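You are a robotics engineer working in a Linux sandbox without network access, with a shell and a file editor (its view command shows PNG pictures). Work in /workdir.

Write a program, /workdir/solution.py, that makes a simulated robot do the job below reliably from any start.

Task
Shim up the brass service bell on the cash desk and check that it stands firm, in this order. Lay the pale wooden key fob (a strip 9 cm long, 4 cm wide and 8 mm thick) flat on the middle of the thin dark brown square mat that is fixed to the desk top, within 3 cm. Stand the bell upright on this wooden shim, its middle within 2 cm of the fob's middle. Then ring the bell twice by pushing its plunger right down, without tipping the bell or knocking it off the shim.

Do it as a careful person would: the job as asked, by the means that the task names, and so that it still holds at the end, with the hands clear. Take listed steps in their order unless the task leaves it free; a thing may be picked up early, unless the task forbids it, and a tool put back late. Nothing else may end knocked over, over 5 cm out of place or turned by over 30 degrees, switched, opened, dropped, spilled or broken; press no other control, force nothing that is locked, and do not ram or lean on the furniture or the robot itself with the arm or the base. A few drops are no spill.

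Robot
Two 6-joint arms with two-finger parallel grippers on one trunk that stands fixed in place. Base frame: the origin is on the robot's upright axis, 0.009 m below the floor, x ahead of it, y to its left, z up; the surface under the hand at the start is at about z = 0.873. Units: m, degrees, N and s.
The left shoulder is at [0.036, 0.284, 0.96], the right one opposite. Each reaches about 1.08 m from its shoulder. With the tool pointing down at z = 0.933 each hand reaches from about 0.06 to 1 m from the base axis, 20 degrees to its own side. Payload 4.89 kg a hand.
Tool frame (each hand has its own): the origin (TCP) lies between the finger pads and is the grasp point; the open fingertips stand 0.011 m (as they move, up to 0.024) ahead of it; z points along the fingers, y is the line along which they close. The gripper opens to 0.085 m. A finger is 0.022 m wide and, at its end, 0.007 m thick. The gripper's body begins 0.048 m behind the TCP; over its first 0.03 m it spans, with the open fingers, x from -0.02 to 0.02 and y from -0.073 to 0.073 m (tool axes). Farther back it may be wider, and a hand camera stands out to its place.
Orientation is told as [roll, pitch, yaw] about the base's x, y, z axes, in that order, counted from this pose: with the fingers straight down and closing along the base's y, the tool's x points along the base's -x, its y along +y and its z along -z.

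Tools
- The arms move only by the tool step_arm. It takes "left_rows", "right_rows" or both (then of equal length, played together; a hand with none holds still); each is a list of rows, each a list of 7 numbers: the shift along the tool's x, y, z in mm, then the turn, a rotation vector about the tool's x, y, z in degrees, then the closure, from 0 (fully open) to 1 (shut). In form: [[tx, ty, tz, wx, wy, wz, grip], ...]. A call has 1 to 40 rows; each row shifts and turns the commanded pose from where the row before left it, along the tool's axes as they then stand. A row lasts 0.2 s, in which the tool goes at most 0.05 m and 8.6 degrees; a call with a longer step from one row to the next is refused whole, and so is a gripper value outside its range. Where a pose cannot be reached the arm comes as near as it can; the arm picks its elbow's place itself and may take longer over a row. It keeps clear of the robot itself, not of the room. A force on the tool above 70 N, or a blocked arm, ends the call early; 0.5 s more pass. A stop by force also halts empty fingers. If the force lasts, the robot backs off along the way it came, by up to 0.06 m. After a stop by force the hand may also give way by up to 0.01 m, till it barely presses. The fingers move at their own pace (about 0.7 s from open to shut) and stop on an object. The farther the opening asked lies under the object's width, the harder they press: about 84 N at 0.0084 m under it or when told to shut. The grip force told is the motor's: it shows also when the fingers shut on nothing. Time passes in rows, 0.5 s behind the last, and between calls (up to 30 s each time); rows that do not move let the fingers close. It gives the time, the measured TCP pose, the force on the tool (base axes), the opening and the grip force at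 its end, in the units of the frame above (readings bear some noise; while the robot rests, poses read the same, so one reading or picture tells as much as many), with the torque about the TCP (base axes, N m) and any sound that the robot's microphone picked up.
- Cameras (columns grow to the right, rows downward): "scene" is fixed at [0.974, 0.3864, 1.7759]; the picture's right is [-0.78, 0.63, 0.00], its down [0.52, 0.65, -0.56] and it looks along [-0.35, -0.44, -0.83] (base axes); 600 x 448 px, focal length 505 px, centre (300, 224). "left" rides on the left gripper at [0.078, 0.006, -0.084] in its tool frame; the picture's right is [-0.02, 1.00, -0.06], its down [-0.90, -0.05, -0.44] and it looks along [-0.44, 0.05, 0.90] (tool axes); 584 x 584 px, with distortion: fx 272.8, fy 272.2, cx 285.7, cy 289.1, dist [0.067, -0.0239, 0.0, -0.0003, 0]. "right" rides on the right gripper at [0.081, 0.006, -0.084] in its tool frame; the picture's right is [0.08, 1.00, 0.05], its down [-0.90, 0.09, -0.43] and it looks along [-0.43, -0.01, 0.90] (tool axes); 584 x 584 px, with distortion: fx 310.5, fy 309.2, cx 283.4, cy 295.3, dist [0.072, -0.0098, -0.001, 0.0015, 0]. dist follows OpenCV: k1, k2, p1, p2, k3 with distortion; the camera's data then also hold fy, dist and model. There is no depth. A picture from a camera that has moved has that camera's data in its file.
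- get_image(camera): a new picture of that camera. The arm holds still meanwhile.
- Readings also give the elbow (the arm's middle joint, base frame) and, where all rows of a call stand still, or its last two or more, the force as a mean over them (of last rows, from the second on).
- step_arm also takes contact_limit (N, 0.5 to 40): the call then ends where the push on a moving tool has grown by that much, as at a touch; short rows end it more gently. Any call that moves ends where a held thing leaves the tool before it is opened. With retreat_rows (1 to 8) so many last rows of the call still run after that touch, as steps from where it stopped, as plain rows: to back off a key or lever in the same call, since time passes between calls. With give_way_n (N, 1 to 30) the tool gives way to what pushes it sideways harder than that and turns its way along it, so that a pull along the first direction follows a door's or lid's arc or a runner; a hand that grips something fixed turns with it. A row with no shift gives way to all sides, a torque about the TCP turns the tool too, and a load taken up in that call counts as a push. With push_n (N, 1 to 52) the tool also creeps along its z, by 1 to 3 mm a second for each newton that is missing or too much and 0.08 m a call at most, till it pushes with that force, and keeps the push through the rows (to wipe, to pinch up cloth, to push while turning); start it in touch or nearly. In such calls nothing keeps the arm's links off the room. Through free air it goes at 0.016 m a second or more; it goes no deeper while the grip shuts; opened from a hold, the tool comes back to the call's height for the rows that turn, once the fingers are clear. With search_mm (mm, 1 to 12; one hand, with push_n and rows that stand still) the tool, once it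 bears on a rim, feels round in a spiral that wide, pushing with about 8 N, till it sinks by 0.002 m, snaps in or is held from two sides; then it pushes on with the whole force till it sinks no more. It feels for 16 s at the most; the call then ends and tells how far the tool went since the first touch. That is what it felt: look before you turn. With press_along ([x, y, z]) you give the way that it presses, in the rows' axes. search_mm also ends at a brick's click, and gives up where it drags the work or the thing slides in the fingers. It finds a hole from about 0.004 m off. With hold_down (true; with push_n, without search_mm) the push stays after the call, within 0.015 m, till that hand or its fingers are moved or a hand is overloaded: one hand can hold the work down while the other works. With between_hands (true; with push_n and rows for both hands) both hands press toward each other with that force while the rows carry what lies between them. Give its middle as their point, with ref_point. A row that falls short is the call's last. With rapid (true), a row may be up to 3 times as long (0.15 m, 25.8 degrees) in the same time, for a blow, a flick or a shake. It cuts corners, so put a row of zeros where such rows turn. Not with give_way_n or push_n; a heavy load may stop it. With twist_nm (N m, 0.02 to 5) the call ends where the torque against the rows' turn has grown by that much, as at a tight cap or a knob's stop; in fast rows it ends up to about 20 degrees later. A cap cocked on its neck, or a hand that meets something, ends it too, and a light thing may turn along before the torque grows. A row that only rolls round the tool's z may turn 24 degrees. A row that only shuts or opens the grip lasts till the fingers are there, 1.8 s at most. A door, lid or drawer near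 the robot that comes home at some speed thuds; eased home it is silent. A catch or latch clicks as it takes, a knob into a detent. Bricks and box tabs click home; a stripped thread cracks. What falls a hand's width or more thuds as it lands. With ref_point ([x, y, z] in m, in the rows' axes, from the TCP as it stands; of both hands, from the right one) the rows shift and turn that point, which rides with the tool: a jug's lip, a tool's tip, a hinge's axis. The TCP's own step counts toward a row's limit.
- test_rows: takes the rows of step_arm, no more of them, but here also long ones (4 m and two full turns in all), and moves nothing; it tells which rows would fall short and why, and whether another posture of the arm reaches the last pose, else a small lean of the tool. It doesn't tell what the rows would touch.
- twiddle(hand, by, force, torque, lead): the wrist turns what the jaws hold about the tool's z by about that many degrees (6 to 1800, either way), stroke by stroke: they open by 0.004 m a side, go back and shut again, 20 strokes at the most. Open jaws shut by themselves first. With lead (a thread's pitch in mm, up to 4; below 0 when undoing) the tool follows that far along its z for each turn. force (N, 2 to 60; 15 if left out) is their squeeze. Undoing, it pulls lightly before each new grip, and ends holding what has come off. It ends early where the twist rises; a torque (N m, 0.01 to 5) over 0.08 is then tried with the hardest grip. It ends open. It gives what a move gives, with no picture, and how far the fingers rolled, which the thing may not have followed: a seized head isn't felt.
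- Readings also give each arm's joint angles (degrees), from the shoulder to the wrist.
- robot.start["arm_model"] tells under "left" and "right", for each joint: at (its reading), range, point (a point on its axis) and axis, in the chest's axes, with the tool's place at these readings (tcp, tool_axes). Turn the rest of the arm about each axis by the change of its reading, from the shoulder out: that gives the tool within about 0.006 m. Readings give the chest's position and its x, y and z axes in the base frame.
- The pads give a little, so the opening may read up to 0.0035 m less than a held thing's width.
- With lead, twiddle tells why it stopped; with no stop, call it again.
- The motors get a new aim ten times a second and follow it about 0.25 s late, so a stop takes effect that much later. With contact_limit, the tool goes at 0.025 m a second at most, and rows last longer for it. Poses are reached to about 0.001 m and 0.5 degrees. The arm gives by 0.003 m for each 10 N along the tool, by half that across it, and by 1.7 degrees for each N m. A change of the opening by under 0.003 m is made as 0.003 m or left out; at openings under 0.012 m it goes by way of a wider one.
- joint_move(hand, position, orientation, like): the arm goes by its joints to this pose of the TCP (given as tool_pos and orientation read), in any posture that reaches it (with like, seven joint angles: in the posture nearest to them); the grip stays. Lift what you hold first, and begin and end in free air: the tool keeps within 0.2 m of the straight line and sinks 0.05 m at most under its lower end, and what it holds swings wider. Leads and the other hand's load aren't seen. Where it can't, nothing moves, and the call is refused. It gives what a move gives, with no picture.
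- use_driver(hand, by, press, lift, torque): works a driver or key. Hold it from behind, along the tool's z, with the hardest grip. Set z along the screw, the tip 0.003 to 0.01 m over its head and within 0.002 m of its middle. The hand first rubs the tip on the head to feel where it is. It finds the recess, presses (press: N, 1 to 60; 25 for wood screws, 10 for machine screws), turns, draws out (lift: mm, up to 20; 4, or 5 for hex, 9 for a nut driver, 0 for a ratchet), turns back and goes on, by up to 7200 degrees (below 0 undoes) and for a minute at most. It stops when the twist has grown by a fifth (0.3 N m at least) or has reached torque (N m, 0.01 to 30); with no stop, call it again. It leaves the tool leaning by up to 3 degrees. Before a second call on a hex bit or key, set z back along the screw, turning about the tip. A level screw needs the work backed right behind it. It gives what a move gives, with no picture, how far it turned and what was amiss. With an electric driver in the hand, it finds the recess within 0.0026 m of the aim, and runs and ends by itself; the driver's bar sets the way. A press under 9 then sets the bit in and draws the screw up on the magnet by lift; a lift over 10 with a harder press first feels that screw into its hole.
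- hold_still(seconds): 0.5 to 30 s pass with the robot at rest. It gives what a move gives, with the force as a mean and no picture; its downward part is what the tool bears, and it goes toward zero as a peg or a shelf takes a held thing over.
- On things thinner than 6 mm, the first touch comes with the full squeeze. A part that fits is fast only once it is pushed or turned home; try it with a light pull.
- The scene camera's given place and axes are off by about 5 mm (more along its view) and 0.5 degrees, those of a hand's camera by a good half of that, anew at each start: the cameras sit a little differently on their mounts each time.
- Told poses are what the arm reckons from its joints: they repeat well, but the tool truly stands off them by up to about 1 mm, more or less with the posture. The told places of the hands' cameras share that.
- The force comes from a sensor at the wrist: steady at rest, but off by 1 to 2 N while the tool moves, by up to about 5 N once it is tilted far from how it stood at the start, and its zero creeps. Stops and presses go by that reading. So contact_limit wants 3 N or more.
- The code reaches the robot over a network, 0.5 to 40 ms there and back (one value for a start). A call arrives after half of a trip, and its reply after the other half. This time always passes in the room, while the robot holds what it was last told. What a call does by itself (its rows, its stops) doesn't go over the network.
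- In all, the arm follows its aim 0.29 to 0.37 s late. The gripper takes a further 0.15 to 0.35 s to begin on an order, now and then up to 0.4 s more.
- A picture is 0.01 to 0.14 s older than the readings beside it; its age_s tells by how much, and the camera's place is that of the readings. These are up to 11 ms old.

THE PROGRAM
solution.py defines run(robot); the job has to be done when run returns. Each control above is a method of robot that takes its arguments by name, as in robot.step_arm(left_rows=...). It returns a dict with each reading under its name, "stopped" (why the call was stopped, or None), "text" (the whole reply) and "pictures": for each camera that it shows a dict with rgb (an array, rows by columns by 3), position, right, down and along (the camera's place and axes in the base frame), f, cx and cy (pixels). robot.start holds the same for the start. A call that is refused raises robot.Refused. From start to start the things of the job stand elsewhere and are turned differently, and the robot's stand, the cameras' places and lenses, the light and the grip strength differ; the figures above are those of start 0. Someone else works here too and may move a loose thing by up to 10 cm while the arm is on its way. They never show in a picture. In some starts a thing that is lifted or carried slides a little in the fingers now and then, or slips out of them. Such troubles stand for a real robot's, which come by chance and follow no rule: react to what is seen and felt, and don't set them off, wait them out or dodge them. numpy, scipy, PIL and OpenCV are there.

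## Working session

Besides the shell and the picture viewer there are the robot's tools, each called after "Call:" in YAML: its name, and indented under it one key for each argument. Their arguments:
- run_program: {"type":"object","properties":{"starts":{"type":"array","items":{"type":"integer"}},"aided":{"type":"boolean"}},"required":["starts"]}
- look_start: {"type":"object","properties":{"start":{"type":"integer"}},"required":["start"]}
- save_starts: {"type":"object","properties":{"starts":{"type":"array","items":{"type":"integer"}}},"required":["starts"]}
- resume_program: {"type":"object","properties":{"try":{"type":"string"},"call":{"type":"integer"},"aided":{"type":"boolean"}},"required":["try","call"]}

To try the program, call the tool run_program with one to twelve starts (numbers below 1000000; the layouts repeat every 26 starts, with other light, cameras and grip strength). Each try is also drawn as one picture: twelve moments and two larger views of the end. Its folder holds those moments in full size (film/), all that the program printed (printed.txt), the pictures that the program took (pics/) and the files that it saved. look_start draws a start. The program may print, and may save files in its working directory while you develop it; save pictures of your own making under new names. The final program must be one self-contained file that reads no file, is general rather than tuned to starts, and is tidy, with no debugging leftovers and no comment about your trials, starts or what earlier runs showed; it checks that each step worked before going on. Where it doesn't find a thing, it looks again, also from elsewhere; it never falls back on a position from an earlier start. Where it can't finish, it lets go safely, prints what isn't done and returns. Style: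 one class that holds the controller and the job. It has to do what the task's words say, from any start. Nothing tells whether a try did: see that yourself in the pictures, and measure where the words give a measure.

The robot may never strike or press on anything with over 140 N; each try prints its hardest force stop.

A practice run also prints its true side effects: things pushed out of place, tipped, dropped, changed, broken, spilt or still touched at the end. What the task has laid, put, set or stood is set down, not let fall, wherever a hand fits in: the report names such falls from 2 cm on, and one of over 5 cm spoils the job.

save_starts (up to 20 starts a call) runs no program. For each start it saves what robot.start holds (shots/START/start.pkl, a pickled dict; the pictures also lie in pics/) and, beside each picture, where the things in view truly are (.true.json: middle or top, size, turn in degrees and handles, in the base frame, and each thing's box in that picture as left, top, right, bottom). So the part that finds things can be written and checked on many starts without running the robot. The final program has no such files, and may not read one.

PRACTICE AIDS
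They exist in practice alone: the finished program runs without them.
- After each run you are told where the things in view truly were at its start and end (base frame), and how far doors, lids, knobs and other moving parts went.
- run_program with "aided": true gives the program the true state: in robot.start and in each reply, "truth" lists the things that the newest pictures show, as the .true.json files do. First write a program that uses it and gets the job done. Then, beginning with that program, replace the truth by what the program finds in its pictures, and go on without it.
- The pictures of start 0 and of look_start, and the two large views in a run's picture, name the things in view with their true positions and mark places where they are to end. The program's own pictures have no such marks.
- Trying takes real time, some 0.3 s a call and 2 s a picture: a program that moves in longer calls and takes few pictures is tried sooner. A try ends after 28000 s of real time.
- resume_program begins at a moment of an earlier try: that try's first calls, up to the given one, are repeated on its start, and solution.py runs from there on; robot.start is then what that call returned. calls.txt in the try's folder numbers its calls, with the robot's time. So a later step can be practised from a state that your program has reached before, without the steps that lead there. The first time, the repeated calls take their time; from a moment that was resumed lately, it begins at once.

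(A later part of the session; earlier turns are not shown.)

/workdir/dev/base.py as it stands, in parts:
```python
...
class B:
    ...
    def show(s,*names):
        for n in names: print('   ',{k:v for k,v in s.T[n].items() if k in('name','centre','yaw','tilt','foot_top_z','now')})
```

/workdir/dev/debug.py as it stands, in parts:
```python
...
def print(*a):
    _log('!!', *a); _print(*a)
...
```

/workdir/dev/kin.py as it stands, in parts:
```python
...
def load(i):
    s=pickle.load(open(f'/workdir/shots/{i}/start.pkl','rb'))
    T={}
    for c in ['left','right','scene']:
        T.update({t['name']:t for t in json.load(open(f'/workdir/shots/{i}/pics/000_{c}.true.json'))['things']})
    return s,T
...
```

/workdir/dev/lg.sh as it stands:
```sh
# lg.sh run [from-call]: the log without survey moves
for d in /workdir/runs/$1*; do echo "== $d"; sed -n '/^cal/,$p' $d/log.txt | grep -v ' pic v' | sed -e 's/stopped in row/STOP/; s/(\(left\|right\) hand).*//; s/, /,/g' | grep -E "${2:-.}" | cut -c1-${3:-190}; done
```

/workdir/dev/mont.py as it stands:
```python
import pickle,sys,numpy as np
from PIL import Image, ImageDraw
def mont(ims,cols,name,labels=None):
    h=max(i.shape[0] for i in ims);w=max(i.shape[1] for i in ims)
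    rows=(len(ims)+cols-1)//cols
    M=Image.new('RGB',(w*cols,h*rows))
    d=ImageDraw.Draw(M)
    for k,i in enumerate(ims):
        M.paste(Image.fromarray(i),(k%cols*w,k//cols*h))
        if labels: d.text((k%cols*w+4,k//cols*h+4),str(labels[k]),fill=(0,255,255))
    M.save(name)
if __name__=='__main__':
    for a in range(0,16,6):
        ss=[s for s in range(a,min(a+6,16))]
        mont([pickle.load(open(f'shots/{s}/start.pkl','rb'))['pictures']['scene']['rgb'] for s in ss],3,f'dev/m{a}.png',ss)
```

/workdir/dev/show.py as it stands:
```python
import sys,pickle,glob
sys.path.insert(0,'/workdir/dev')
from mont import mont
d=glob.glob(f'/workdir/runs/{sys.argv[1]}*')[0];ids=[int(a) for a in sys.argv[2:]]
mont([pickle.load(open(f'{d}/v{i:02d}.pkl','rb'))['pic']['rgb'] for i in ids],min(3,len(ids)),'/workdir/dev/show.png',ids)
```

```bash
cd /workdir/dev; sh lg.sh 007_start0 | grep -B5 -A1 '!!' | cut -c1-175
```

```text
  c24 t65.0 r n11 [0.5618,-0.2172,1.0124] [36. 24.] F [0.6,-0.4,-1.0] w 0.0851 0.0 q [119.9,147.8] ('f',[0.562,-0.218,0.877],0) ('b',[0.751,-0.049,0.894],0) -0.0
confirm fob [ 0.5609 -0.2184  0.8804] 36 [82.9 35.9] s1.00 n1 [0.3  0.31 0.03 0.03] err [-1.1 -0.4 -0.6]
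  c26 t69.7 r n11 [0.5621,-0.2174,0.9193] [36. 24.] F [1.1,-0.1,-0.1] w 0.0584 0.1 q [127.3,147.7] ('f',[0.63,-0.195,0.877],0) ('b',[0.751,-0.049,0.894],0) -0.0
find fob [ 0.6294 -0.1951  0.8804] 37 [83.4 36.9] s1.00 n1 [ 0.39 -0.04  0.03  0.03] err [-0.6 -0.1 -0.6]
confirm fob [ 0.6294 -0.1951  0.8804] 37 [83.4 36.9] s1.00 n1 [ 0.39 -0.04  0.03  0.03] err [-0.6 -0.1 -0.6]
!! Trouble: the fob has moved.
  c28 t72.2 r n5 [0.5612,-0.2172,1.0117] [36. 24.] F [0.9,0.3,-1.3] w 0.0584 0.0 q [120.1,147.8] ('f',[0.63,-0.195,0.877],0) ('b',[0.751,-0.049,0.894],0) -0.0
--
confirm fob [ 0.6292 -0.1948  0.8804] 37 [82.9 36. ] s1.00 n1 [0.35 0.1  0.02 0.02] err [-0.8  0.2 -0.6]
  c36 t84.4 r n11 [0.6318,-0.1923,0.9209] [37. 18.] F [0.8,0.5,-0.2] w 0.0483 0.1 q [111.5,149.3] ('f',[0.63,-0.195,0.877],0) ('b',[0.751,-0.049,0.894],0) -0.0
confirm fob [ 0.6294 -0.1949  0.8804] 38 [83.5 36.1] s0.90 n1 [0.26 0.05 0.14 0.04] err [-0.6  0.1 -0.6]
  c38 t86.6 r n17 [0.6321,-0.1923,0.9126] [37. 18.] F [0.1,0.2,0.6] w 0.0483 0.0 q [111.9,149.3] ('f',[0.63,-0.195,0.877],0) ('b',[0.751,-0.049,0.894],0) -0.0 STOP 8 
  c39 t87.5 r n1 [0.6321,-0.1923,0.9127] [37. 18.] F [-0.3,0.7,0.3] w 0.048 0.0 q [111.9,149.3] ('f',[0.63,-0.195,0.877],0) ('b',[0.751,-0.049,0.894],0) -0.0
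!! Trouble: the fingers did not get down beside the fob.
  c40 t89.1 r n5 [0.6314,-0.1932,1.0122] [37. 18.] F [0.3,-0.5,-0.4] w 0.0483 0.0 q [104.3,148.6] ('f',[0.63,-0.195,0.877],0) ('b',[0.751,-0.049,0.894],0) -0.0
--
cal 0.8729 [-2.5 -2.3  2.1  1.9 -4.2 -0.1] [-1.9 -0.7  2.5 -6.5 -2.4 -1. ] [-0.8 -1.7 -9.9  0.4  4.  -2.3]
  c55 t121.2 l n1 [0.6293,-0.194,0.8997] [-142.   24.] F [1.1,0.6,0.0] w 0.0483 0.0 q [42.1,67.3] ('f',[0.63,-0.195,0.877],0) ('b',[0.751,-0.049,0.894],0) -0.0
  c56 t123.5 l n2 [0.6292,-0.1939,0.9] [-142.   24.] F [1.7,-0.2,0.7] w 0.0376 51.0 q [42.0,67.3] ('f',[0.629,-0.194,0.877],1) ('b',[0.751,-0.049,0.894],0) -0.0
  c57 t125.4 l n6 [0.6295,-0.1939,1.0123] [-142.   24.] F [0.8,-0.1,0.2] w 0.0376 46.8 q [24.6,67.4] ('f',[0.629,-0.194,0.986],0) ('b',[0.751,-0.049,0.894],0) -0.0
  c58 t129.4 l n19 [0.8962,0.037,1.0112] [-36.  24.] F [0.0,-0.1,-0.1] w 0.0304 0.0 q [43.0,152.8] ('f',[0.819,-0.022,0.877],180) ('b',[0.751,-0.049,0.894],0) -0.0 heard: thud
!! Trouble: the fob slipped out of the fingers.
  c59 t131.1 l n2 [0.8961,0.037,1.0113] [-43.  24.] F [-0.6,-0.1,0.1] w 0.0848 0.2 q [43.0,152.8] ('f',[0.819,-0.022,0.877],180) ('b',[0.751,-0.049,0.894],0) -0.0
--
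  c68 t145.9 l n17 [0.818,-0.0203,0.8969] [-71.  30.] F [0.7,0.0,0.8] w 0.048 0.1 q [64.4,127.9] ('f',[0.819,-0.022,0.877],180) ('b',[0.751,-0.049,0.894],0) -0.0 STOP 16 
  c69 t146.8 l n1 [0.8179,-0.0203,0.8969] [-71.  30.] F [0.6,0.0,0.3] w 0.048 0.0 q [64.4,127.8] ('f',[0.819,-0.022,0.877],180) ('b',[0.751,-0.049,0.894],0) -0.0
  c70 t147.7 l n1 [0.8178,-0.0203,0.8995] [-71.  30.] F [0.1,0.4,-0.7] w 0.048 0.1 q [64.3,127.9] ('f',[0.819,-0.022,0.877],180) ('b',[0.751,-0.049,0.894],0) -0.0
  c71 t150.4 l n2 [0.8178,-0.0202,0.8997] [-71.  30.] F [0.2,0.5,-0.5] w 0.0376 49.8 q [64.2,127.3] ('f',[0.819,-0.022,0.877],180) ('b',[0.751,-0.049,0.894],0) -0.0
  c72 t152.4 l n6 [0.8177,-0.0203,1.013] [-71.  30.] F [0.3,1.0,-0.8] w 0.0304 0.3 q [56.2,127.3] ('f',[0.882,-0.037,0.88],2) ('b',[0.751,-0.049,0.894],0) -0.0 heard: thud STO
!! Trouble: the fob slipped out of the fingers.
  c73 t154.1 l n2 [0.8177,-0.0202,1.013] [-71.  30.] F [0.3,1.1,-0.9] w 0.0851 0.0 q [56.3,127.3] ('f',[0.882,-0.037,0.878],2) ('b',[0.751,-0.049,0.894],0) -0.0
--
confirm bell [ 0.7502 -0.0491  0.8729] 0 [38.1] s0.96 n1 [-0.31  0.07  0.62  0.58] err [-0.8 -0.1 -0.1]
  c105 t212.8 r n11 [0.7528,-0.0474,0.8952] [39. 27.] F [0.6,-0.2,0.0] w 0.0851 0.1 q [88.7,158.7] ('f',[0.949,0.029,0.879],0) ('b',[0.751,-0.049,0.894],0) -0.0
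confirm bell [ 0.7498 -0.0492  0.8729] 0 [38.6] s0.93 n1 [-0.31  0.03  0.88  0.67] err [-1.2 -0.2 -0.1]
  c107 t215.3 r n2 [0.7527,-0.0476,0.8953] [39. 27.] F [-0.4,0.0,1.2] w 0.0723 81.3 q [88.6,158.7] ('f',[0.949,0.029,0.879],0) ('b',[0.751,-0.049,0.894],0) -0.0
  c108 t217.3 r n3 [0.7527,-0.0482,0.924] [39. 27.] F [-0.1,-0.2,8.0] w 0.0541 22.1 q [87.9,158.7] ('f',[0.949,0.029,0.879],0) ('b',[0.752,-0.049,0.894],0) -0.0 STOP 3 
!! Trouble: the arm was STOP 3 
  c109 t218.1 r n13 [0.7525,-0.048,0.9329] [39. 28.] F [-2.1,-1.1,13.2] w 0.04 53.2 q [87.4,158.5] ('f',[0.949,0.029,0.879],0) ('b',[0.752,-0.048,0.894],0) -0.0 STOP 1 
!! Trouble: the bell slipped out of the fingers.
  c110 t219.8 r n5 [0.753,-0.0477,1.0054] [39. 28.] F [0.2,0.5,-2.7] w 0.0136 83.5 q [82.3,158.5] ('f',[0.949,0.029,0.879],0) ('b',[0.753,-0.048,0.96],0) -0.0
--
  c124 t238.4 r n10 [0.7547,-0.0455,0.8955] [63. 27.] F [1.0,-0.7,-0.3] w 0.0851 0.0 q [84.2,132.8] ('f',[0.949,0.029,0.879],0) ('b',[0.754,-0.047,0.894],0) -0.0
confirm bell [ 0.7529 -0.0485  0.8729] 0 [38.6] s0.93 n1 [-0.09  0.03  0.95  0.66] err [-1.1 -1.5 -0.1]
  c126 t240.8 r n2 [0.7546,-0.0457,0.8957] [63. 27.] F [0.8,-0.8,-0.2] w 0.0723 83.0 q [84.2,132.9] ('f',[0.949,0.029,0.879],0) ('b',[0.754,-0.047,0.894],0) -0.0
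  c127 t242.1 r n3 [0.7547,-0.0455,0.9175] [63. 27.] F [1.7,-0.6,-4.2] w 0.0723 82.1 q [83.2,132.9] ('f',[0.949,0.029,0.879],0) ('b',[0.754,-0.047,0.916],0) -0.0
  c128 t245.1 r n13 [0.8535,-0.0344,0.9177] [39. 27.] F [0.8,0.1,-0.8] w 0.0189 2.0 q [65.2,153.7] ('f',[0.949,0.029,0.879],0) ('b',[0.829,-0.057,0.894],0) -0.0 STOP 11 
!! Trouble: the bell slipped out of the fingers.
  c129 t246.8 r n5 [0.8534,-0.0344,1.0136] [43. 27.] F [0.4,-0.1,-1.3] w 0.0 61.4 q [58.5,153.7] ('f',[0.949,0.029,0.879],0) ('b',[0.829,-0.057,0.894],0) -0.0
--
  c143 t264.5 r n11 [0.8316,-0.0559,0.9002] [39. 27.] F [0.9,0.5,-1.2] w 0.0848 0.1 q [73.9,156.5] ('f',[0.949,0.029,0.879],0) ('b',[0.829,-0.057,0.894],0) -0.0
confirm bell [ 0.8286 -0.0574  0.8771] 0 [37.5] s0.96 n1 [-0.35  0.02  0.74  0.67] err [-0.4 -0.4  4.1]
  c145 t266.9 r n2 [0.8313,-0.0559,0.9005] [39. 27.] F [2.1,1.0,1.7] w 0.0704 81.5 q [74.0,156.5] ('f',[0.949,0.029,0.879],0) ('b',[0.829,-0.058,0.894],0) -0.0
  c146 t268.2 r n3 [0.8312,-0.0555,0.9174] [39. 27.] F [0.1,-0.2,-4.0] w 0.0704 81.4 q [73.1,156.5] ('f',[0.949,0.029,0.879],0) ('b',[0.829,-0.057,0.911],0) -0.0
  c147 t270.2 r n7 [0.873,-0.0327,0.9175] [39. 27.] F [0.3,0.0,0.0] w 0.0592 1.0 q [61.0,157.4] ('f',[0.949,0.029,0.879],0) ('b',[0.861,-0.042,0.895],1) -0.0 STOP 7 
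!! Trouble: the bell slipped out of the fingers.
  c148 t271.9 r n5 [0.8732,-0.033,1.0128] [39. 27.] F [0.5,0.0,-3.3] w 0.0584 83.9 q [54.1,157.4] ('f',[0.949,0.029,0.879],0) ('b',[0.862,-0.042,0.99],1) -0.0
--
  c192 t330.9 r n2 [0.9449,0.0258,1.0127] [39. 30.] F [0.5,-0.3,-0.8] w 0.0851 0.0 q [20.9,160.4] ('f',[0.949,0.029,0.879],0) ('b',[0.949,0.028,0.903],0) -0.0
  c193 t332.4 r n4 [0.8738,-0.0662,1.0231] [52. 33.] F [1.6,-0.2,-0.8] w 0.0851 0.0 q [60.2,142.1] ('f',[0.949,0.029,0.879],0) ('b',[0.949,0.028,0.903],0) -0.0
  c195 t333.9 r n3 [0.9229,-0.0031,1.0222] [52. 33.] F [0.3,-0.1,-0.2] w 0.0851 0.1 q [37.7,145.7] ('f',[0.949,0.029,0.879],0) ('b',[0.949,0.028,0.903],0) -0.0
find bell [0.9486 0.0282 0.8824] 0 [37.7] s0.92 n2 [ 0.25 -0.01  1.34  0.63] err [-0.4  0.2 -0.6]
  c197 t337.7 r n13 [0.5798,-0.3003,1.1521] [95. 30.] F [1.1,-0.6,-1.5] w 0.0851 0.1 q [87.5,67.2] ('f',[0.949,0.029,0.879],0) ('b',[0.949,0.028,0.903],0) -0.0
!! Done: the bell is shimmed and has rung twice.
cpu 43.104443712
```

```bash
cd /workdir/dev; sh lg.sh 007_start13 | cut -c1-185
```

```text
== /workdir/runs/007_start13
cal 0.9726 [-2.2 -0.8  4.7 -2.4 -0.1 -3. ] [ 3.9  1.7 -3.9 -1.3 -1.9 -0.5] [-1.4  0.1 -3.4 -1.7  3.3  2.8]
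find mat [ 1.0357 -0.051   0.9746] 4 [172.4 171.7] s1.00 n6 [-0.21 -0.23  0.01  0.13] err [-0.3  1.   0.6]
find fob [ 0.515  -0.0052  0.9806] 11 [94.8 41.4] s1.00 n7 [0.42 0.09 0.   0.03] err [ 0.   0.8 -0.4]
find bell [0.8167 0.0152 0.9726] 0 [42.5] s0.95 n9 [0.02 0.05 1.2  0.4 ] err [0.7 0.2 0.6]
plan fob right {'cost': 7.542,'grip': [0.515,-0.005,0.994,190.638,30.0],'opening': 0.063,'point': [1.036,-0.051,0.975],'heading': 24.716,'lean': 42}
  c21 t53.5 l n13 [0.58,0.3004,1.2873] [-95.  30.] F [-0.8,0.0,0.4] w 0.0853 0.0 q [63.6,67.3] ('f',[0.515,-0.006,0.977],0) ('b',[0.816,0.015,0.996],0) -0.0
  c22 t56.5 l n12 [0.3203,0.6,1.2871] [-150.    0.] F [0.7,-0.4,-0.2] w 0.0853 0.1 q [85.8,-29.6] ('f',[0.515,-0.006,0.977],0) ('b',[0.816,0.015,0.996],0) -0.0
  c23 t59.6 r n12 [0.5793,-0.3003,1.2876] [95. 30.] F [0.0,-1.4,0.2] w 0.0853 0.1 q [63.7,67.7] ('f',[0.515,-0.006,0.977],0) ('b',[0.816,0.015,0.996],0) -0.0
  c24 t63.6 r n17 [0.5144,-0.0057,1.113] [191.  30.] F [-0.2,-0.9,1.2] w 0.0853 0.0 q [48.5,14.0] ('f',[0.515,-0.006,0.977],0) ('b',[0.816,0.015,0.996],0) -0.0
confirm fob [ 0.5151 -0.0053  0.9806] 10 [94.9 41.3] s1.00 n1 [0.4  0.19 0.01 0.03] err [ 0.1  0.7 -0.4]
  c26 t68.2 r n11 [0.5147,-0.0057,1.0195] [191.  30.] F [1.2,-1.0,1.8] w 0.0632 0.1 q [62.7,14.0] ('f',[0.515,-0.006,0.977],0) ('b',[0.816,0.015,0.996],0) -0.0
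confirm fob [ 0.515  -0.0057  0.9806] 11 [94.5 41.8] s0.98 n1 [0.42 0.22 0.04 0.05] err [ 0.   0.3 -0.4]
  c28 t71.8 r n17 [0.5148,-0.0062,0.9938] [191.  30.] F [0.6,-0.6,2.9] w 0.0632 0.1 q [65.8,13.7] ('f',[0.515,-0.006,0.977],0) ('b',[0.816,0.015,0.996],0) -0.0 STOP 15 
  c29 t72.6 r n1 [0.5148,-0.0063,0.9939] [191.  30.] F [0.3,-0.8,2.2] w 0.0632 0.0 q [65.8,13.6] ('f',[0.515,-0.006,0.977],0) ('b',[0.816,0.015,0.996],0) -0.0
cal 0.9727 [-1.7 -1.2  4.6 -2.6 -0.7 -3. ] [ 3.8  1.8 -4.1 -1.3 -1.8 -0.2] [-1.5  0.1 -3.5 -1.8  3.4  2.9]
  c30 t76.7 r n1 [0.5149,-0.0058,0.9979] [191.  30.] F [0.2,0.1,0.6] w 0.0632 0.1 q [65.2,14.0] ('f',[0.515,-0.006,0.977],0) ('b',[0.816,0.015,0.996],0) -0.0
  c31 t79.2 r n2 [0.515,-0.0057,0.9981] [191.  30.] F [-0.1,-0.2,0.4] w 0.0428 69.3 q [65.2,14.0] ('f',[0.515,-0.006,0.977],0) ('b',[0.816,0.015,0.996],0) -0.0
  c32 t81.0 r n6 [0.5145,-0.006,1.1125] [191.  30.] F [0.1,-0.6,0.4] w 0.0428 69.2 q [48.8,14.0] ('f',[0.514,-0.006,1.091],0) ('b',[0.816,0.015,0.996],0) -0.0
  c33 t87.4 r n29 [0.9946,-0.0692,1.1137] [25. 42.] F [-0.9,-0.1,-0.9] w 0.0428 65.3 q [26.2,169.5] ('f',[0.999,-0.067,1.087],14) ('b',[0.816,0.015,0.996],0) -0.0
  c34 t88.8 r n4 [1.0263,-0.0553,1.06] [25. 42.] F [-0.3,-0.4,-0.7] w 0.0428 65.9 q [11.2,169.8] ('f',[1.031,-0.053,1.033],15) ('b',[0.816,0.015,0.996],0) -0.0 the right upper arm leant
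  c35 t92.3 r n19 [1.0288,-0.0531,1.0197] [25. 42.] F [-0.3,0.1,-0.1] w 0.0428 65.5 q [18.1,169.9] ('f',[1.033,-0.051,0.993],12) ('b',[0.816,0.015,0.996],0) -0.0 the right upper arm lea
  c36 t94.0 r n2 [1.029,-0.053,1.0185] [25. 42.] F [0.0,0.2,-0.8] w 0.0405 0.0 q [18.6,169.8] ('f',[1.033,-0.051,0.979],0) ('b',[0.816,0.015,0.996],0) -0.0 the right upper arm leant on 
!! Trouble: the fob slipped out of the fingers.
  c37 t95.6 r n5 [1.0119,-0.0603,1.1089] [25. 42.] F [0.0,0.1,-1.1] w 0.0405 0.0 q [10.1,169.8] ('f',[1.033,-0.051,0.979],0) ('b',[0.816,0.015,0.996],0) -0.0 the right upper arm leant o
  c38 t97.4 r n2 [1.0119,-0.0603,1.109] [25. 42.] F [-0.1,0.1,-0.3] w 0.0853 0.1 q [9.8,169.8] ('f',[1.033,-0.051,0.979],0) ('b',[0.816,0.015,0.996],0) -0.0 hardest press of base,trunk 
  c39 t99.0 r n5 [0.9456,-0.1389,1.1203] [46. 33.] F [0.2,0.0,-0.9] w 0.0853 0.1 q [33.3,142.9] ('f',[1.033,-0.051,0.979],0) ('b',[0.816,0.015,0.996],0) -0.0 hardest press of base,trunk
  c41 t100.5 r n4 [0.9675,-0.0942,1.1202] [46. 33.] F [0.0,-0.8,0.1] w 0.0853 0.0 q [10.7,145.8] ('f',[1.033,-0.051,0.979],0) ('b',[0.816,0.015,0.996],0) -0.0 hardest press of base,trun
find fob [ 1.0335 -0.0503  0.9799] 25 [95.8 42.2] s1.00 n2 [0.55 0.   0.01 0.03] err [ 0.5  0.7 -3.1]
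plan bell right {'cost': 7.51,'grip': [0.816,0.014,1.0,44.782,45.0],'opening': 0.085,'poses': [0.948,-0.106,1.022,32.782,45.0]}
  c43 t103.5 r n6 [0.8165,0.0138,1.1103] [45. 45.] F [0.0,-0.9,0.3] w 0.0853 0.0 q [69.6,158.2] ('f',[1.033,-0.051,0.979],0) ('b',[0.816,0.015,0.996],0) -0.0 hardest press of base,trunk
confirm bell [0.8167 0.0142 0.9727] 0 [42.9] s0.96 n1 [-0.14  0.13  1.33  0.78] err [ 0.7 -0.8  0.7]
  c45 t107.2 r n9 [0.8165,0.0136,1.038] [45. 45.] F [0.3,-0.5,0.4] w 0.0853 0.1 q [75.4,158.1] ('f',[1.033,-0.051,0.979],0) ('b',[0.816,0.015,0.996],0) -0.0 hardest press of base,trunk 
confirm bell [0.8166 0.0144 0.9727] 0 [43.2] s0.90 n1 [-0.14  0.1   1.18  0.66] err [ 0.6 -0.6  0.7]
  c47 t110.1 r n11 [0.8162,0.0133,0.9998] [45. 45.] F [0.2,-0.1,0.1] w 0.0853 0.1 q [77.7,158.4] ('f',[1.033,-0.051,0.979],0) ('b',[0.816,0.015,0.996],0) -0.0 hardest press of base,trun
confirm bell [0.8167 0.0145 0.9727] 0 [43.2] s1.00 n1 [-0.07  0.07  1.45  0.69] err [ 0.7 -0.5  0.7]
  c49 t112.3 r n2 [0.8161,0.0132,1.0001] [45. 45.] F [0.7,0.2,2.9] w 0.0796 69.2 q [77.7,158.4] ('f',[1.033,-0.051,0.979],0) ('b',[0.817,0.014,0.996],0) -0.0 hardest press of base,trunk
  c50 t113.6 r n3 [0.8162,0.0137,1.0209] [45. 45.] F [-0.2,-0.2,-3.7] w 0.0796 69.4 q [76.5,158.4] ('f',[1.033,-0.051,0.979],0) ('b',[0.817,0.014,1.017],0) -0.0 hardest press of base,tr
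  c51 t116.8 r n13 [0.9482,-0.1061,1.0216] [33. 45.] F [-0.2,0.0,-2.8] w 0.0796 69.3 q [59.7,160.8] ('f',[1.033,-0.051,0.979],0) ('b',[0.949,-0.105,1.018],1) -0.0 hardest press of base,
confirm fob [ 1.0333 -0.0511  0.9827] 25 [95.1 41.9] s1.00 n1 [0.59 0.02 0.02 0.03] err [ 0.3 -0.1 -0.3]
  c53 t119.0 r n8 [1.0319,-0.0533,1.0252] [33. 45.] F [0.3,-0.1,-3.3] w 0.0796 69.2 q [19.0,163.0] ('f',[1.033,-0.051,0.979],0) ('b',[1.033,-0.052,1.021],0) -0.0 the right upper arm lea
confirm bell [ 1.0329 -0.0529  0.9978] 0 [43.] s1.00 n1 [ 0.01 -0.03  1.44  0.66] err [-0.1 -0.9  0.8]
  c55 t120.0 r n1 [1.0321,-0.052,1.0273] [33. 45.] F [-0.2,0.1,-3.0] w 0.0796 69.4 q [18.3,163.1] ('f',[1.033,-0.051,0.979],0) ('b',[1.033,-0.051,1.023],1) -0.0 the right upper arm lean
  c56 t123.2 r n15 [1.0319,-0.0509,1.0157] [33. 45.] F [-0.8,0.8,-3.4] w 0.0796 69.3 q [20.1,163.0] ('f',[1.033,-0.051,0.979],0) ('b',[1.033,-0.05,1.012],0) -0.0 the right upper arm lea
  c57 t124.4 r n2 [1.0317,-0.0509,1.0173] [33. 45.] F [-0.7,0.7,-0.4] w 0.0853 0.0 q [19.5,163.0] ('f',[1.033,-0.051,0.979],0) ('b',[1.032,-0.052,1.007],0) -0.0 the right upper arm lean
  c58 t125.8 r n4 [1.0235,-0.0564,1.0408] [33. 45.] F [0.5,0.1,-0.9] w 0.0853 0.0 q [22.4,163.1] ('f',[1.033,-0.051,0.979],0) ('b',[1.032,-0.052,1.007],0) -0.0 the right upper arm leant
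  c59 t127.6 r n4 [1.0186,-0.0588,1.107] [33. 45.] F [0.2,0.2,-0.3] w 0.0853 0.0 q [9.6,163.0] ('f',[1.033,-0.051,0.979],0) ('b',[1.032,-0.052,1.007],0) -0.0 hardest press of base,trunk
  c60 t129.0 r n4 [0.9499,-0.1378,1.1177] [46. 33.] F [-0.1,-0.7,-0.3] w 0.0853 0.1 q [31.2,143.2] ('f',[1.033,-0.051,0.979],0) ('b',[1.032,-0.052,1.007],0) -0.0 hardest press of base,t
  c62 t130.2 r n3 [0.9682,-0.0942,1.1173] [46. 33.] F [-0.3,-0.8,-0.3] w 0.0853 0.0 q [10.0,145.9] ('f',[1.033,-0.051,0.979],0) ('b',[1.032,-0.052,1.007],0) -0.0 hardest press of base,t
find bell [ 1.0327 -0.0519  0.983 ] 0 [42.8] s0.91 n2 [-0.01  0.15  1.16  0.56] err [ 0.7  0.1 -0. ]
plan plunger right {'cost': 5.76,'touch': [1.023,-0.058,1.065,32.728,48.0]}
  c64 t132.3 r n5 [1.024,-0.0586,1.1075] [33. 48.] F [-0.1,-0.7,-0.7] w 0.0853 0.1 q [14.5,164.0] ('f',[1.033,-0.051,0.979],0) ('b',[1.032,-0.052,1.007],0) -0.0 hardest press of base,tr
  c65 t133.3 r n2 [1.024,-0.0588,1.089] [33. 48.] F [-0.2,0.4,-0.4] w 0.0853 0.0 q [19.5,163.9] ('f',[1.033,-0.051,0.979],0) ('b',[1.032,-0.052,1.007],0) -0.0 hardest press of base,trun
confirm bell [ 1.0324 -0.0526  0.9827] 0 [43.1] s0.96 n1 [0.03 0.17 1.29 0.79] err [ 0.4 -0.6 -0.3]
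  c67 t135.2 r n2 [1.024,-0.0588,1.089] [33. 48.] F [-0.2,0.3,-0.3] w 0.0 56.8 q [19.5,163.9] ('f',[1.033,-0.051,0.979],0) ('b',[1.032,-0.052,1.007],0) -0.0 hardest press of base,trunk 
  c68 t136.6 r n4 [1.0239,-0.0587,1.0677] [33. 48.] F [0.3,-0.6,-0.4] w 0.0 56.9 q [23.8,163.9] ('f',[1.033,-0.051,0.979],0) ('b',[1.032,-0.052,1.007],0) -0.0 hardest press of base,trun
  c69 t138.6 r n7 [1.0222,-0.0592,1.0614] [33. 48.] F [1.4,0.5,11.1] w 0.0 60.3 q [27.6,163.3] ('f',[1.033,-0.051,0.979],0) ('b',[1.031,-0.053,1.007],0) 0.0032 heard: click hardest pres
  c70 t139.8 r n3 [1.0219,-0.0593,1.0612] [33. 48.] F [1.8,0.4,14.8] w 0.0 60.9 q [28.2,163.3] ('f',[1.033,-0.051,0.979],0) ('b',[1.031,-0.053,1.007],0) 0.0032 hardest press of base,tru
  c71 t141.2 r n4 [1.0222,-0.0595,1.08] [33. 48.] F [0.3,-0.1,-1.2] w 0.0 56.7 q [23.5,163.3] ('f',[1.033,-0.051,0.979],0) ('b',[1.031,-0.053,1.007],0) -0.0 hardest press of base,trunk 
  c72 t142.3 r n2 [1.0224,-0.0595,1.073] [33. 48.] F [-0.2,-0.1,0.0] w 0.0 56.7 q [24.7,163.3] ('f',[1.033,-0.051,0.979],0) ('b',[1.031,-0.053,1.007],0) -0.0 hardest press of base,trunk
  c73 t144.7 r n9 [1.0218,-0.0583,1.0614] [33. 48.] F [1.4,0.8,10.1] w 0.0 61.0 q [27.3,164.1] ('f',[1.033,-0.051,0.979],0) ('b',[1.031,-0.053,1.007],0) 0.0032 heard: click hardest pres
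  c74 t145.9 r n3 [1.0215,-0.0584,1.0612] [33. 48.] F [1.6,0.8,14.3] w 0.0 60.5 q [27.9,164.1] ('f',[1.033,-0.051,0.979],0) ('b',[1.031,-0.053,1.007],0) 0.0032 hardest press of base,tru
  c75 t147.3 r n4 [1.0223,-0.0593,1.0797] [33. 48.] F [-0.1,-0.2,-1.2] w 0.0 57.1 q [23.2,164.0] ('f',[1.033,-0.051,0.979],0) ('b',[1.031,-0.053,1.007],0) -0.0 hardest press of base,tru
  c76 t148.5 r n2 [1.0219,-0.0582,1.1124] [33. 48.] F [0.5,0.0,-0.7] w 0.0 56.3 q [15.5,164.0] ('f',[1.033,-0.051,0.979],0) ('b',[1.031,-0.053,1.007],0) -0.0 hardest press of base,trunk
  c77 t150.5 r n2 [1.0219,-0.0583,1.1124] [33. 48.] F [0.7,0.4,-1.1] w 0.0853 0.0 q [15.6,164.0] ('f',[1.033,-0.051,0.979],0) ('b',[1.031,-0.053,1.007],0) -0.0 hardest press of base,tru
  c78 t152.1 r n5 [0.9481,-0.1377,1.123] [46. 33.] F [0.2,-0.1,-0.2] w 0.0853 0.0 q [31.8,143.6] ('f',[1.033,-0.051,0.979],0) ('b',[1.031,-0.053,1.007],0) -0.0 hardest press of base,tru
  c80 t153.3 r n3 [0.9667,-0.0941,1.1231] [46. 33.] F [-0.1,-0.6,-0.3] w 0.0853 0.0 q [10.9,146.0] ('f',[1.033,-0.051,0.979],0) ('b',[1.031,-0.053,1.007],0) -0.0 hardest press of base,t
find bell [ 1.0313 -0.0529  0.9872] 0 [42.1] s0.95 n2 [-0.01  0.15  1.15  0.57] err [0.3 0.1 4.2]
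  c82 t157.1 r n13 [0.5795,-0.2987,1.2879] [95. 30.] F [0.5,-1.1,-0.1] w 0.0853 0.1 q [64.0,67.7] ('f',[1.033,-0.051,0.979],0) ('b',[1.031,-0.053,1.007],0) -0.0 hardest press of base,tr
!! Done: the bell is shimmed and has rung twice.
cpu 29.678460774
```

```bash
cd /workdir/runs; grep -h -o "the right upper.*\|hardest press.*" 007_start13/log.txt | uniq -c | cut -c1-330; grep -l "leant\|hardest" 007*/log.txt; cd ../dev; sh lg.sh 007_start1/ | sed -n 5,40p | cut -c1-185
```

```text
      1 the right upper arm leant on something, up to 67 N hardest press of base, trunk or arm so far: 67 N
      1 the right upper arm leant on something, up to 68 N hardest press of base, trunk or arm so far: 68 N stopped in row 15 (right hand): the force on the tool changed by as much as was asked; the commanded pose now lies on the row's line, as far along as 
      1 the right upper arm leant on something, up to 19 N hardest press of base, trunk or arm so far: 68 N
      1 the right upper arm leant on something, up to 47 N hardest press of base, trunk or arm so far: 68 N
      9 hardest press of base, trunk or arm so far: 68 N
      1 the right upper arm leant on something, up to 33 N hardest press of base, trunk or arm so far: 68 N
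      1 the right upper arm leant on something, up to 50 N hardest press of base, trunk or arm so far: 68 N
      1 the right upper arm leant on something, up to 45 N hardest press of base, trunk or arm so far: 68 N stopped in row 13 (right hand): the force on the tool changed by as much as was asked; the commanded pose now lies on the row's line, as far along as 
      1 the right upper arm leant on something, up to 50 N hardest press of base, trunk or arm so far: 68 N
      1 the right upper arm leant on something, up to 46 N hardest press of base, trunk or arm so far: 68 N
     19 hardest press of base, trunk or arm so far: 68 N
007_start13/log.txt
== /workdir/runs/007_start1/film.png
== /workdir/runs/007_start1/log.txt
== /workdir/runs/007_start1/pics
== /workdir/runs/007_start1/printed.txt
== /workdir/runs/007_start1/solution.py
== /workdir/runs/007_start1/start.pkl
== /workdir/runs/007_start1/v00.pkl
== /workdir/runs/007_start1/v01.pkl
== /workdir/runs/007_start1/v02.pkl
== /workdir/runs/007_start1/v03.pkl
== /workdir/runs/007_start1/v04.pkl
== /workdir/runs/007_start1/v05.pkl
== /workdir/runs/007_start1/v06.pkl
== /workdir/runs/007_start1/v07.pkl
== /workdir/runs/007_start1/v08.pkl
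== /workdir/runs/007_start1/v09.pkl
== /workdir/runs/007_start1/v10.pkl
== /workdir/runs/007_start1/v11.pkl
== /workdir/runs/007_start1/v12.pkl
== /workdir/runs/007_start1/v13.pkl
== /workdir/runs/007_start1/v14.pkl
== /workdir/runs/007_start1/v15.pkl
== /workdir/runs/007_start1/v16.pkl
== /workdir/runs/007_start1/v17.pkl
== /workdir/runs/007_start1/v18.pkl
== /workdir/runs/007_start1/v19.pkl
== /workdir/runs/007_start1/v20.pkl
== /workdir/runs/007_start1/v21.pkl
== /workdir/runs/007_start1/v22.pkl
== /workdir/runs/007_start1/v23.pkl
== /workdir/runs/007_start1/v24.pkl
== /workdir/runs/007_start1/v25.pkl
== /workdir/runs/007_start1/v26.pklsed: can't read /workdir/runs/007_start1/cal.p/log.txt: Not a directory
sed: can't read /workdir/runs/007_start1/calls.txt/log.txt: Not a directory
sed: can't read /workdir/runs/007_start1/clutter.npy/log.txt: Not a directory
sed: can't read /workdir/runs/007_start1/film/log.txt: No such file or directory
sed: can't read /workdir/runs/007_start1/film.png/log.txt: Not a directory
sed: can't read /workdir/runs/007_start1/log.txt/log.txt: Not a directory
sed: can't read /workdir/runs/007_start1/pics/log.txt: No such file or directory
sed: can't read /workdir/runs/007_start1/printed.txt/log.txt: Not a directory
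sed: can't read /workdir/runs/007_start1/solution.py/log.txt: Not a directory
sed: can't read /workdir/runs/007_start1/start.pkl/log.txt: Not a directory
sed: can't read /workdir/runs/007_start1/v00.pkl/log.txt: Not a directory
sed: can't read /workdir/runs/007_start1/v01.pkl/log.txt: Not a directory
sed: can't read /workdir/runs/007_start1/v02.pkl/log.txt: Not a directory
sed: can't read /workdir/runs/007_start1/v03.pkl/log.txt: Not a directory
sed: can't read /workdir/runs/007_start1/v04.pkl/log.txt: Not a directory
sed: can't read /workdir/runs/007_start1/v05.pkl/log.txt: Not a directory
sed: can't read /workdir/runs/007_start1/v06.pkl/log.txt: Not a directory
sed: can't read /workdir/runs/007_start1/v07.pkl/log.txt: Not a directory
sed: can't read /workdir/runs/007_start1/v08.pkl/log.txt: Not a directory
sed: can't read /workdir/runs/007_start1/v09.pkl/log.txt: Not a directory
sed: can't read /workdir/runs/007_start1/v10.pkl/log.txt: Not a directory
sed: can't read /workdir/runs/007_start1/v11.pkl/log.txt: Not a directory
sed: can't read /workdir/runs/007_start1/v12.pkl/log.txt: Not a directory
sed: can't read /workdir/runs/007_start1/v13.pkl/log.txt: Not a directory
sed: can't read /workdir/runs/007_start1/v14.pkl/log.txt: Not a directory
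sed: can't read /workdir/runs/007_start1/v15.pkl/log.txt: Not a directory
sed: can't read /workdir/runs/007_start1/v16.pkl/log.txt: Not a directory
sed: can't read /workdir/runs/007_start1/v17.pkl/log.txt: Not a directory
sed: can't read /workdir/runs/007_start1/v18.pkl/log.txt: Not a directory
sed: can't read /workdir/runs/007_start1/v19.pkl/log.txt: Not a directory
sed: can't read /workdir/runs/007_start1/v20.pkl/log.txt: Not a directory
sed: can't read /workdir/runs/007_start1/v21.pkl/log.txt: Not a directory
sed: can't read /workdir/runs/007_start1/v22.pkl/log.txt: Not a directory
sed: can't read /workdir/runs/007_start1/v23.pkl/log.txt: Not a directory
sed: can't read /workdir/runs/007_start1/v24.pkl/log.txt: Not a directory
sed: can't read /workdir/runs/007_start1/v25.pkl/log.txt: Not a directory
sed: can't read /workdir/runs/007_start1/v26.pkl/log.txt: Not a directory
```

View /workdir/runs/007_start13/film.png

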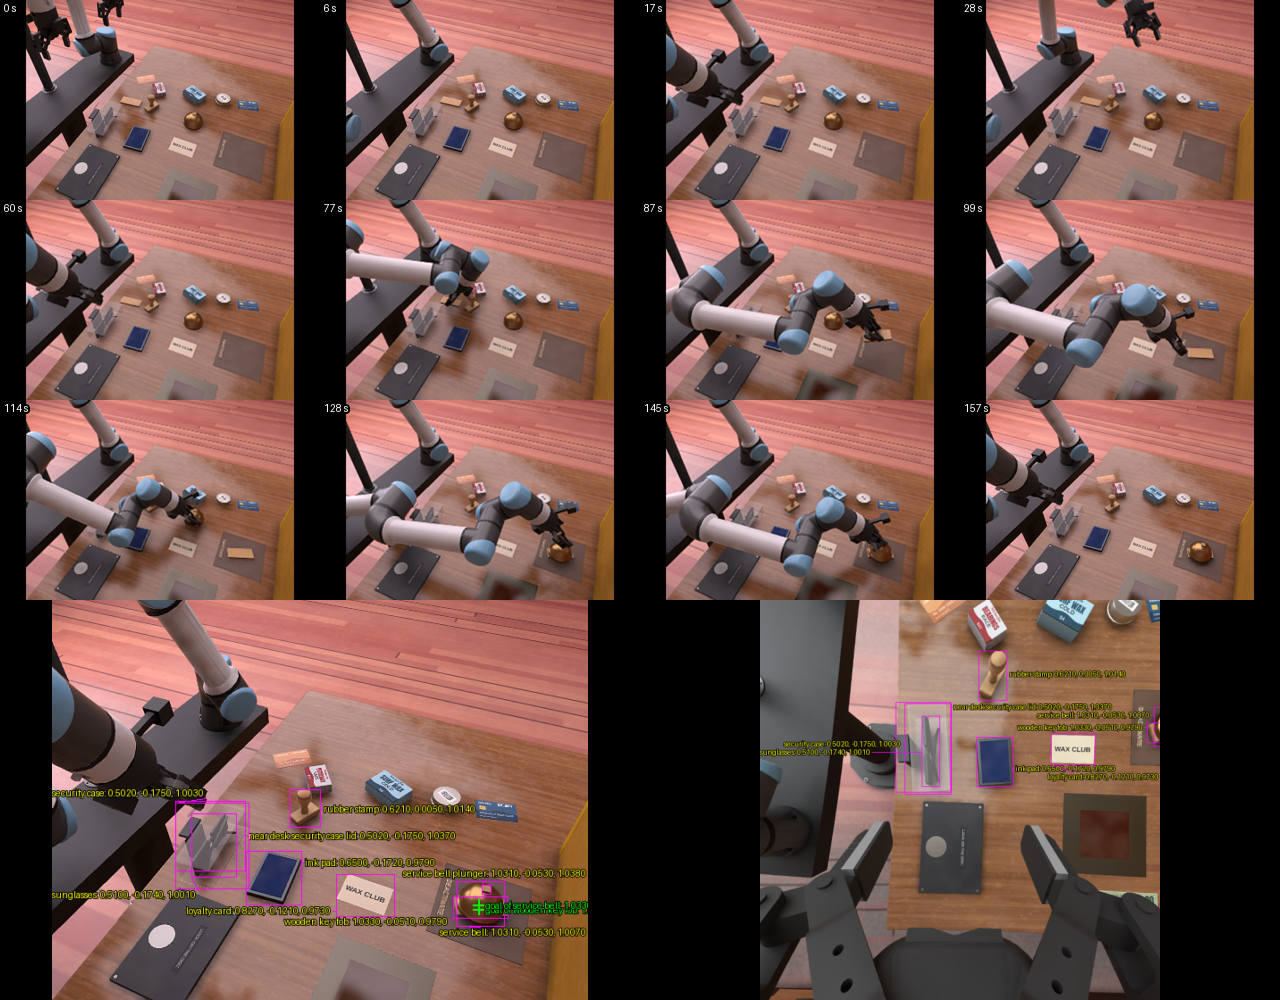

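```bash
cd /workdir/dev; sed -i 's#for d in /workdir/runs/$1\*; do#for d in /workdir/runs/$1; do#' lg.sh; sed -i 's#{sys.argv\[1\]}\*#{sys.argv[1]}#' show.py; python3 - <<'E'
import pickle,glob,numpy as np
for f in sorted(glob.glob('/workdir/runs/007_start13/v*.pkl'))[9:]:
    k=pickle.load(open(f,'rb'));r=k['read'];print(f[-7:],r['right_elbow'],r['right_joint angles'],'leant' in r['text'],k['T']['security case']['centre'],k['T']['rubber stamp']['centre'])
print(k['T']['security case'],k['T']['near desk security case lid'])
s=pickle.load(open('/workdir/runs/007_start13/start.pkl','rb'));print(s['arm_model']['right']);print([x for x in r if not x.startswith(('left','right'))])
E
sh lg.sh 007_start1 | sed -n 5,36p | cut -c1-165
```

```text
v09.pkl [0.266, -0.3091, 1.3151] [26.6, 33.3, 0.0, 48.5, 52.7, 82.2, 14.0] False [0.499, -0.178, 1.003] [0.619, 0.004, 1.014]
v10.pkl [0.2639, -0.31, 1.3172] [26.6, 33.0, 0.0, 62.7, 66.6, 82.2, 14.0] False [0.499, -0.178, 1.003] [0.619, 0.004, 1.014]
v11.pkl [0.3839, -0.392, 1.2328] [3.7, 50.0, 0.0, 33.3, 108.9, 68.5, 142.9] False [0.499, -0.178, 1.003] [0.621, 0.005, 1.014]
v12.pkl [0.431, -0.3692, 1.161] [6.7, 61.8, 0.0, 10.7, 99.1, 69.9, 145.8] False [0.499, -0.178, 1.003] [0.621, 0.005, 1.014]
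v13.pkl [0.2889, -0.3499, 1.3108] [15.3, 34.4, 0.0, 69.6, 144.8, 69.3, 158.2] False [0.5, -0.177, 1.003] [0.621, 0.005, 1.014]
v14.pkl [0.308, -0.3449, 1.297] [15.2, 37.6, 0.0, 75.4, 153.7, 69.3, 158.1] False [0.5, -0.177, 1.003] [0.621, 0.005, 1.014]
v15.pkl [0.32, -0.3412, 1.2869] [15.4, 39.8, 0.0, 77.7, 158.4, 70.1, 158.4] False [0.5, -0.177, 1.003] [0.621, 0.005, 1.014]
v16.pkl [0.3729, -0.3759, 1.2439] [6.7, 48.0, 0.0, 59.7, 150.0, 72.2, 160.8] False [0.5, -0.177, 1.003] [0.621, 0.005, 1.014]
v17.pkl [0.45, -0.347, 1.1128] [9.5, 68.9, 0.0, 19.0, 130.7, 74.0, 163.0] True [0.5, -0.177, 1.003] [0.621, 0.005, 1.014]
v18.pkl [0.3901, -0.391, 1.226] [3.8, 51.2, 0.0, 31.2, 107.8, 68.7, 143.2] False [0.5, -0.177, 1.003] [0.621, 0.005, 1.014]
v19.pkl [0.4331, -0.3689, 1.1581] [6.7, 62.3, 0.0, 10.0, 98.6, 70.0, 145.9] False [0.5, -0.177, 1.003] [0.621, 0.005, 1.014]
v20.pkl [0.438, -0.353, 1.1418] [9.0, 64.7, 0.0, 19.5, 129.3, 72.6, 163.9] False [0.5, -0.177, 1.003] [0.621, 0.005, 1.014]
v21.pkl [0.3868, -0.3909, 1.2302] [3.8, 50.6, 0.0, 31.8, 108.2, 68.6, 143.6] False [0.5, -0.177, 1.003] [0.621, 0.005, 1.014]
v22.pkl [0.4301, -0.369, 1.1631] [6.7, 61.5, 0.0, 10.9, 99.1, 69.9, 146.0] False [0.5, -0.177, 1.003] [0.621, 0.005, 1.014]
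{'name': 'security case', 'centre': [0.5, -0.177, 1.003], 'size': [0.171, 0.088, 0.062], 'yaw': -81.0, 'tilt': 0, 'foot_top_z': [0.972, 1.034]} {'name': 'near desk security case lid', 'centre': [0.5, -0.177, 1.037], 'handles': [[0.454, -0.185, 1.039]], 'moves': 'turns', 'axis': [-0.16, 0.99, 0.0], 'pivot': [0.544, -0.17, 1.037], 'now': -0.0, 'shut_open': [0.0, 105.0]}
{'at': [20.31, -13.14, 0.0, 77.77, 64.63, 89.95, 20.33], 'range': [[-170.0, 170.0], [-95.0, 112.0], [0.0, 0.0], [2.0, 164.0], [-66.0, 273.0], [-170.0, 170.0], [-175.0, 175.0]], 'point': [[0.06, -0.42, 0.0], [0.0121, -0.2906, 0.0], [0.0121, -0.2906, 0.0], [-0.0331, -0.447, 0.4139], [0.2991, -0.324, 0.5818], [0.255, -0.2049, 0.5818], [0.3488, -0.1702, 0.4819]], 'axis': [[0.0, 0.0, 1.0], [-0.3471, 0.9378, 0.0], [0.0, 0.0, 0.0], [-0.3471, 0.9378, 0.0], [0.3471, -0.9378, 0.0], [-0.9378, -0.3471, -0.0001], [-0.0002, 0.0008, -1.0]], 'slides': [False, False, False, False, False, False, False], 'tcp': [0.3487, -0.17, 0.3398], 'tool_axes': [[-1.0, 0.0003, 0.0002], [0.0003, 1.0, 0.0008], [-0.0002, 0.0008, -1.0]]}
['stopped', 'text', 'time_s', 'chest position', 'chest axes', 'hardest press of base, trunk or arm so far']
find bell [ 0.7697 -0.0008  0.9322] 0 [40.9] s0.98 n9 [-0.05  0.12  1.45  0.42] err [ 0.7 -0.8  0.2]
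plan fob right {'cost': 5.896,'grip': [0.489,-0.019,0.956,171.676,24.0],'opening': 0.051,'point': [0.977,-0.082,0.934],'heading': 32.264,'lean': 24}
  c21 t54.5 l n13 [0.5801,0.3004,1.1946] [-95.  30.] F [1.2,1.9,-1.1] w 0.0852 0.0 q [80.9,67.1] ('f',[0.491,-0.019,0.936],0) ('b',[0.769,0.0,0.955],0) -0.0
  c22 t57.5 l n12 [0.3198,0.5996,1.1942] [-150.    0.] F [0.9,0.0,-0.1] w 0.0852 0.1 q [102.7,-29.8] ('f',[0.491,-0.019,0.936],0) ('b',[0.769,0.0,0.955],0) -0.0
  c23 t60.5 r n12 [0.5795,-0.3006,1.1945] [95. 30.] F [-0.1,-0.6,-1.0] w 0.0852 0.1 q [80.8,67.4] ('f',[0.491,-0.019,0.936],0) ('b',[0.769,0.0,0.955],0) -0.0
  c24 t63.9 r n14 [0.4889,-0.0185,1.0728] [172.  24.] F [0.4,-0.7,-0.5] w 0.0852 0.2 q [72.4,30.8] ('f',[0.491,-0.019,0.936],0) ('b',[0.769,0.0,0.955],0) -0.0
confirm fob [ 0.4924 -0.0197  0.9402] 172 [91.  40.1] s1.00 n1 [0.35 0.08 0.01 0.05] err [ 1.4 -0.7  0.2]
  c26 t68.5 r n11 [0.4904,-0.0196,0.9813] [172.  24.] F [0.2,-0.7,-0.8] w 0.0512 0.0 q [82.6,30.2] ('f',[0.551,-0.044,0.936],0) ('b',[0.769,0.0,0.955],0) -0.0
find fob NONE
confirm fob NONE
!! Trouble: the fob is not where it was.
  c28 t70.7 r n5 [0.4904,-0.0203,1.0722] [172.  24.] F [0.0,-0.6,-1.3] w 0.0512 0.0 q [72.5,30.3] ('f',[0.551,-0.044,0.936],0) ('b',[0.769,0.0,0.955],0) -0.0
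  c29 t72.3 r n2 [0.4904,-0.0203,1.0722] [172.  24.] F [0.2,-0.6,-1.2] w 0.0852 0.0 q [72.5,30.2] ('f',[0.551,-0.044,0.936],0) ('b',[0.769,0.0,0.955],0) -0.0
  c30 t76.7 r n19 [0.4462,-0.1315,1.0817] [68. 33.] F [0.0,0.1,-0.7] w 0.0852 0.0 q [123.1,122.3] ('f',[0.551,-0.044,0.936],0) ('b',[0.769,0.0,0.955],0) -0.0
  c32 t77.9 r n3 [0.4768,-0.0572,1.0818] [68. 33.] F [-0.3,-0.5,-0.6] w 0.0852 0.0 q [116.0,132.9] ('f',[0.551,-0.044,0.936],0) ('b',[0.769,0.0,0.955],0) -0.0
find fob [ 0.5509 -0.0447  0.9389] 172 [90.9 40.1] s1.00 n2 [0.31 0.03 0.01 0.04] err [-0.1 -0.7 -1.1]
plan fob right {'cost': 1.618,'grip': [0.548,-0.045,0.954,172.17,24.0],'opening': 0.062,'point': [0.977,-0.082,0.934],'heading': 32.264,'lean': 24}
  c34 t83.8 r n19 [0.5479,-0.0449,1.0726] [172.  24.] F [0.0,-0.6,-0.6] w 0.0852 0.0 q [65.3,26.4] ('f',[0.551,-0.044,0.936],0) ('b',[0.769,0.0,0.955],0) -0.0
confirm fob [ 0.5518 -0.0447  0.9402] 172 [91.  39.9] s1.00 n1 [0.33 0.23 0.01 0.05] err [ 0.8 -0.7  0.2]
  c36 t88.4 r n11 [0.5488,-0.0449,0.979] [172.  24.] F [0.2,-0.4,-0.4] w 0.0619 0.0 q [76.2,26.4] ('f',[0.551,-0.044,0.936],0) ('b',[0.769,0.0,0.955],0) -0.0
confirm fob [ 0.5521 -0.0443  0.9402] 172 [91.1 40.2] s0.98 n1 [0.33 0.23 0.04 0.06] err [ 1.1 -0.3  0.2]
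  c38 t91.5 r n17 [0.5491,-0.0441,0.9584] [172.  24.] F [0.4,-0.2,-0.8] w 0.0619 0.1 q [77.4,26.2] ('f',[0.551,-0.044,0.936],0) ('b',[0.769,0.0,0.955],0) -0.0 STOP 1
  c39 t92.3 r n1 [0.5491,-0.044,0.9585] [172.  24.] F [0.3,-0.5,-0.6] w 0.0619 0.1 q [77.4,26.2] ('f',[0.551,-0.044,0.936],0) ('b',[0.769,0.0,0.955],0) -0.0
cal 0.9371 [ 3.1 -6.8  2.  -3.  -1.5 -9.6] [ 2.7 -0.4 -2.1 -4.6 -1.1  2. ] [ 1.1 -0.4 -6.9 -7.3  2.6  0.5]
  c40 t97.5 r n1 [0.5489,-0.0442,0.9634] [172.  24.] F [0.3,-0.6,-0.6] w 0.0624 0.5 q [77.0,26.2] ('f',[0.551,-0.044,0.936],0) ('b',[0.769,0.0,0.955],0) -0.0
  c41 t99.9 r n2 [0.5489,-0.0442,0.9637] [172.  24.] F [0.2,-0.2,-0.5] w 0.0408 83.9 q [77.0,26.2] ('f',[0.551,-0.044,0.936],0) ('b',[0.769,0.0,0.955],0) -0.0
  c42 t101.7 r n6 [0.5493,-0.0444,1.0768] [172.  24.] F [0.2,-0.4,-1.1] w 0.0408 84.2 q [63.8,26.2] ('f',[0.551,-0.044,1.049],0) ('b',[0.769,0.0,0.955],0) -0.0
  c43 t107.3 r n25 [0.9457,-0.1014,1.0768] [32. 24.] F [-0.5,0.2,0.0] w 0.0408 83.9 q [22.8,158.8] ('f',[0.944,-0.102,1.049],0) ('b',[0.769,0.0,0.955],0) -0.0
  c44 t108.7 r n4 [0.9764,-0.0816,1.0143] [32. 24.] F [-0.6,-0.1,0.0] w 0.0408 84.4 q [10.1,159.6] ('f',[0.974,-0.082,0.987],0) ('b',[0.769,0.0,0.955],0) -0.0
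  c45 t113.2 r n19 [0.9791,-0.0796,0.9656] [32. 24.] F [-1.0,-0.2,1.1] w 0.0408 83.7 q [20.5,159.7] ('f',[0.977,-0.08,0.938],0) ('b',[0.769,0.0,0.955],0) -0.0 STOP 1
  c46 t114.8 r n2 [0.979,-0.0796,0.9655] [32. 24.] F [-1.0,-0.3,0.2] w 0.0665 0.1 q [20.5,159.7] ('f',[0.977,-0.08,0.938],0) ('b',[0.769,0.0,0.955],0) -0.0
  c47 t116.2 r n4 [0.9736,-0.0835,0.9985] [32. 24.] F [-0.3,0.0,0.2] w 0.0665 0.1 q [18.8,159.6] ('f',[0.977,-0.08,0.938],0) ('b',[0.769,0.0,0.955],0) -0.0
```

```bash
cd /workdir/runs/007_start13/film; ls; python3 -c "
from PIL import Image
import glob
f=sorted(glob.glob('*.png'))
a=Image.open(f[7]).crop((0,100,450,400)).resize((1125,750),Image.LANCZOS);a.save('/workdir/dev/show.png')"
```

```text
00_0s.png
01_6s.png
02_17s.png
03_28s.png
04_60s.png
05_77s.png
06_87s.png
07_99s.png
08_114s.png
09_128s.png
10_145s.png
11_157s.png
```

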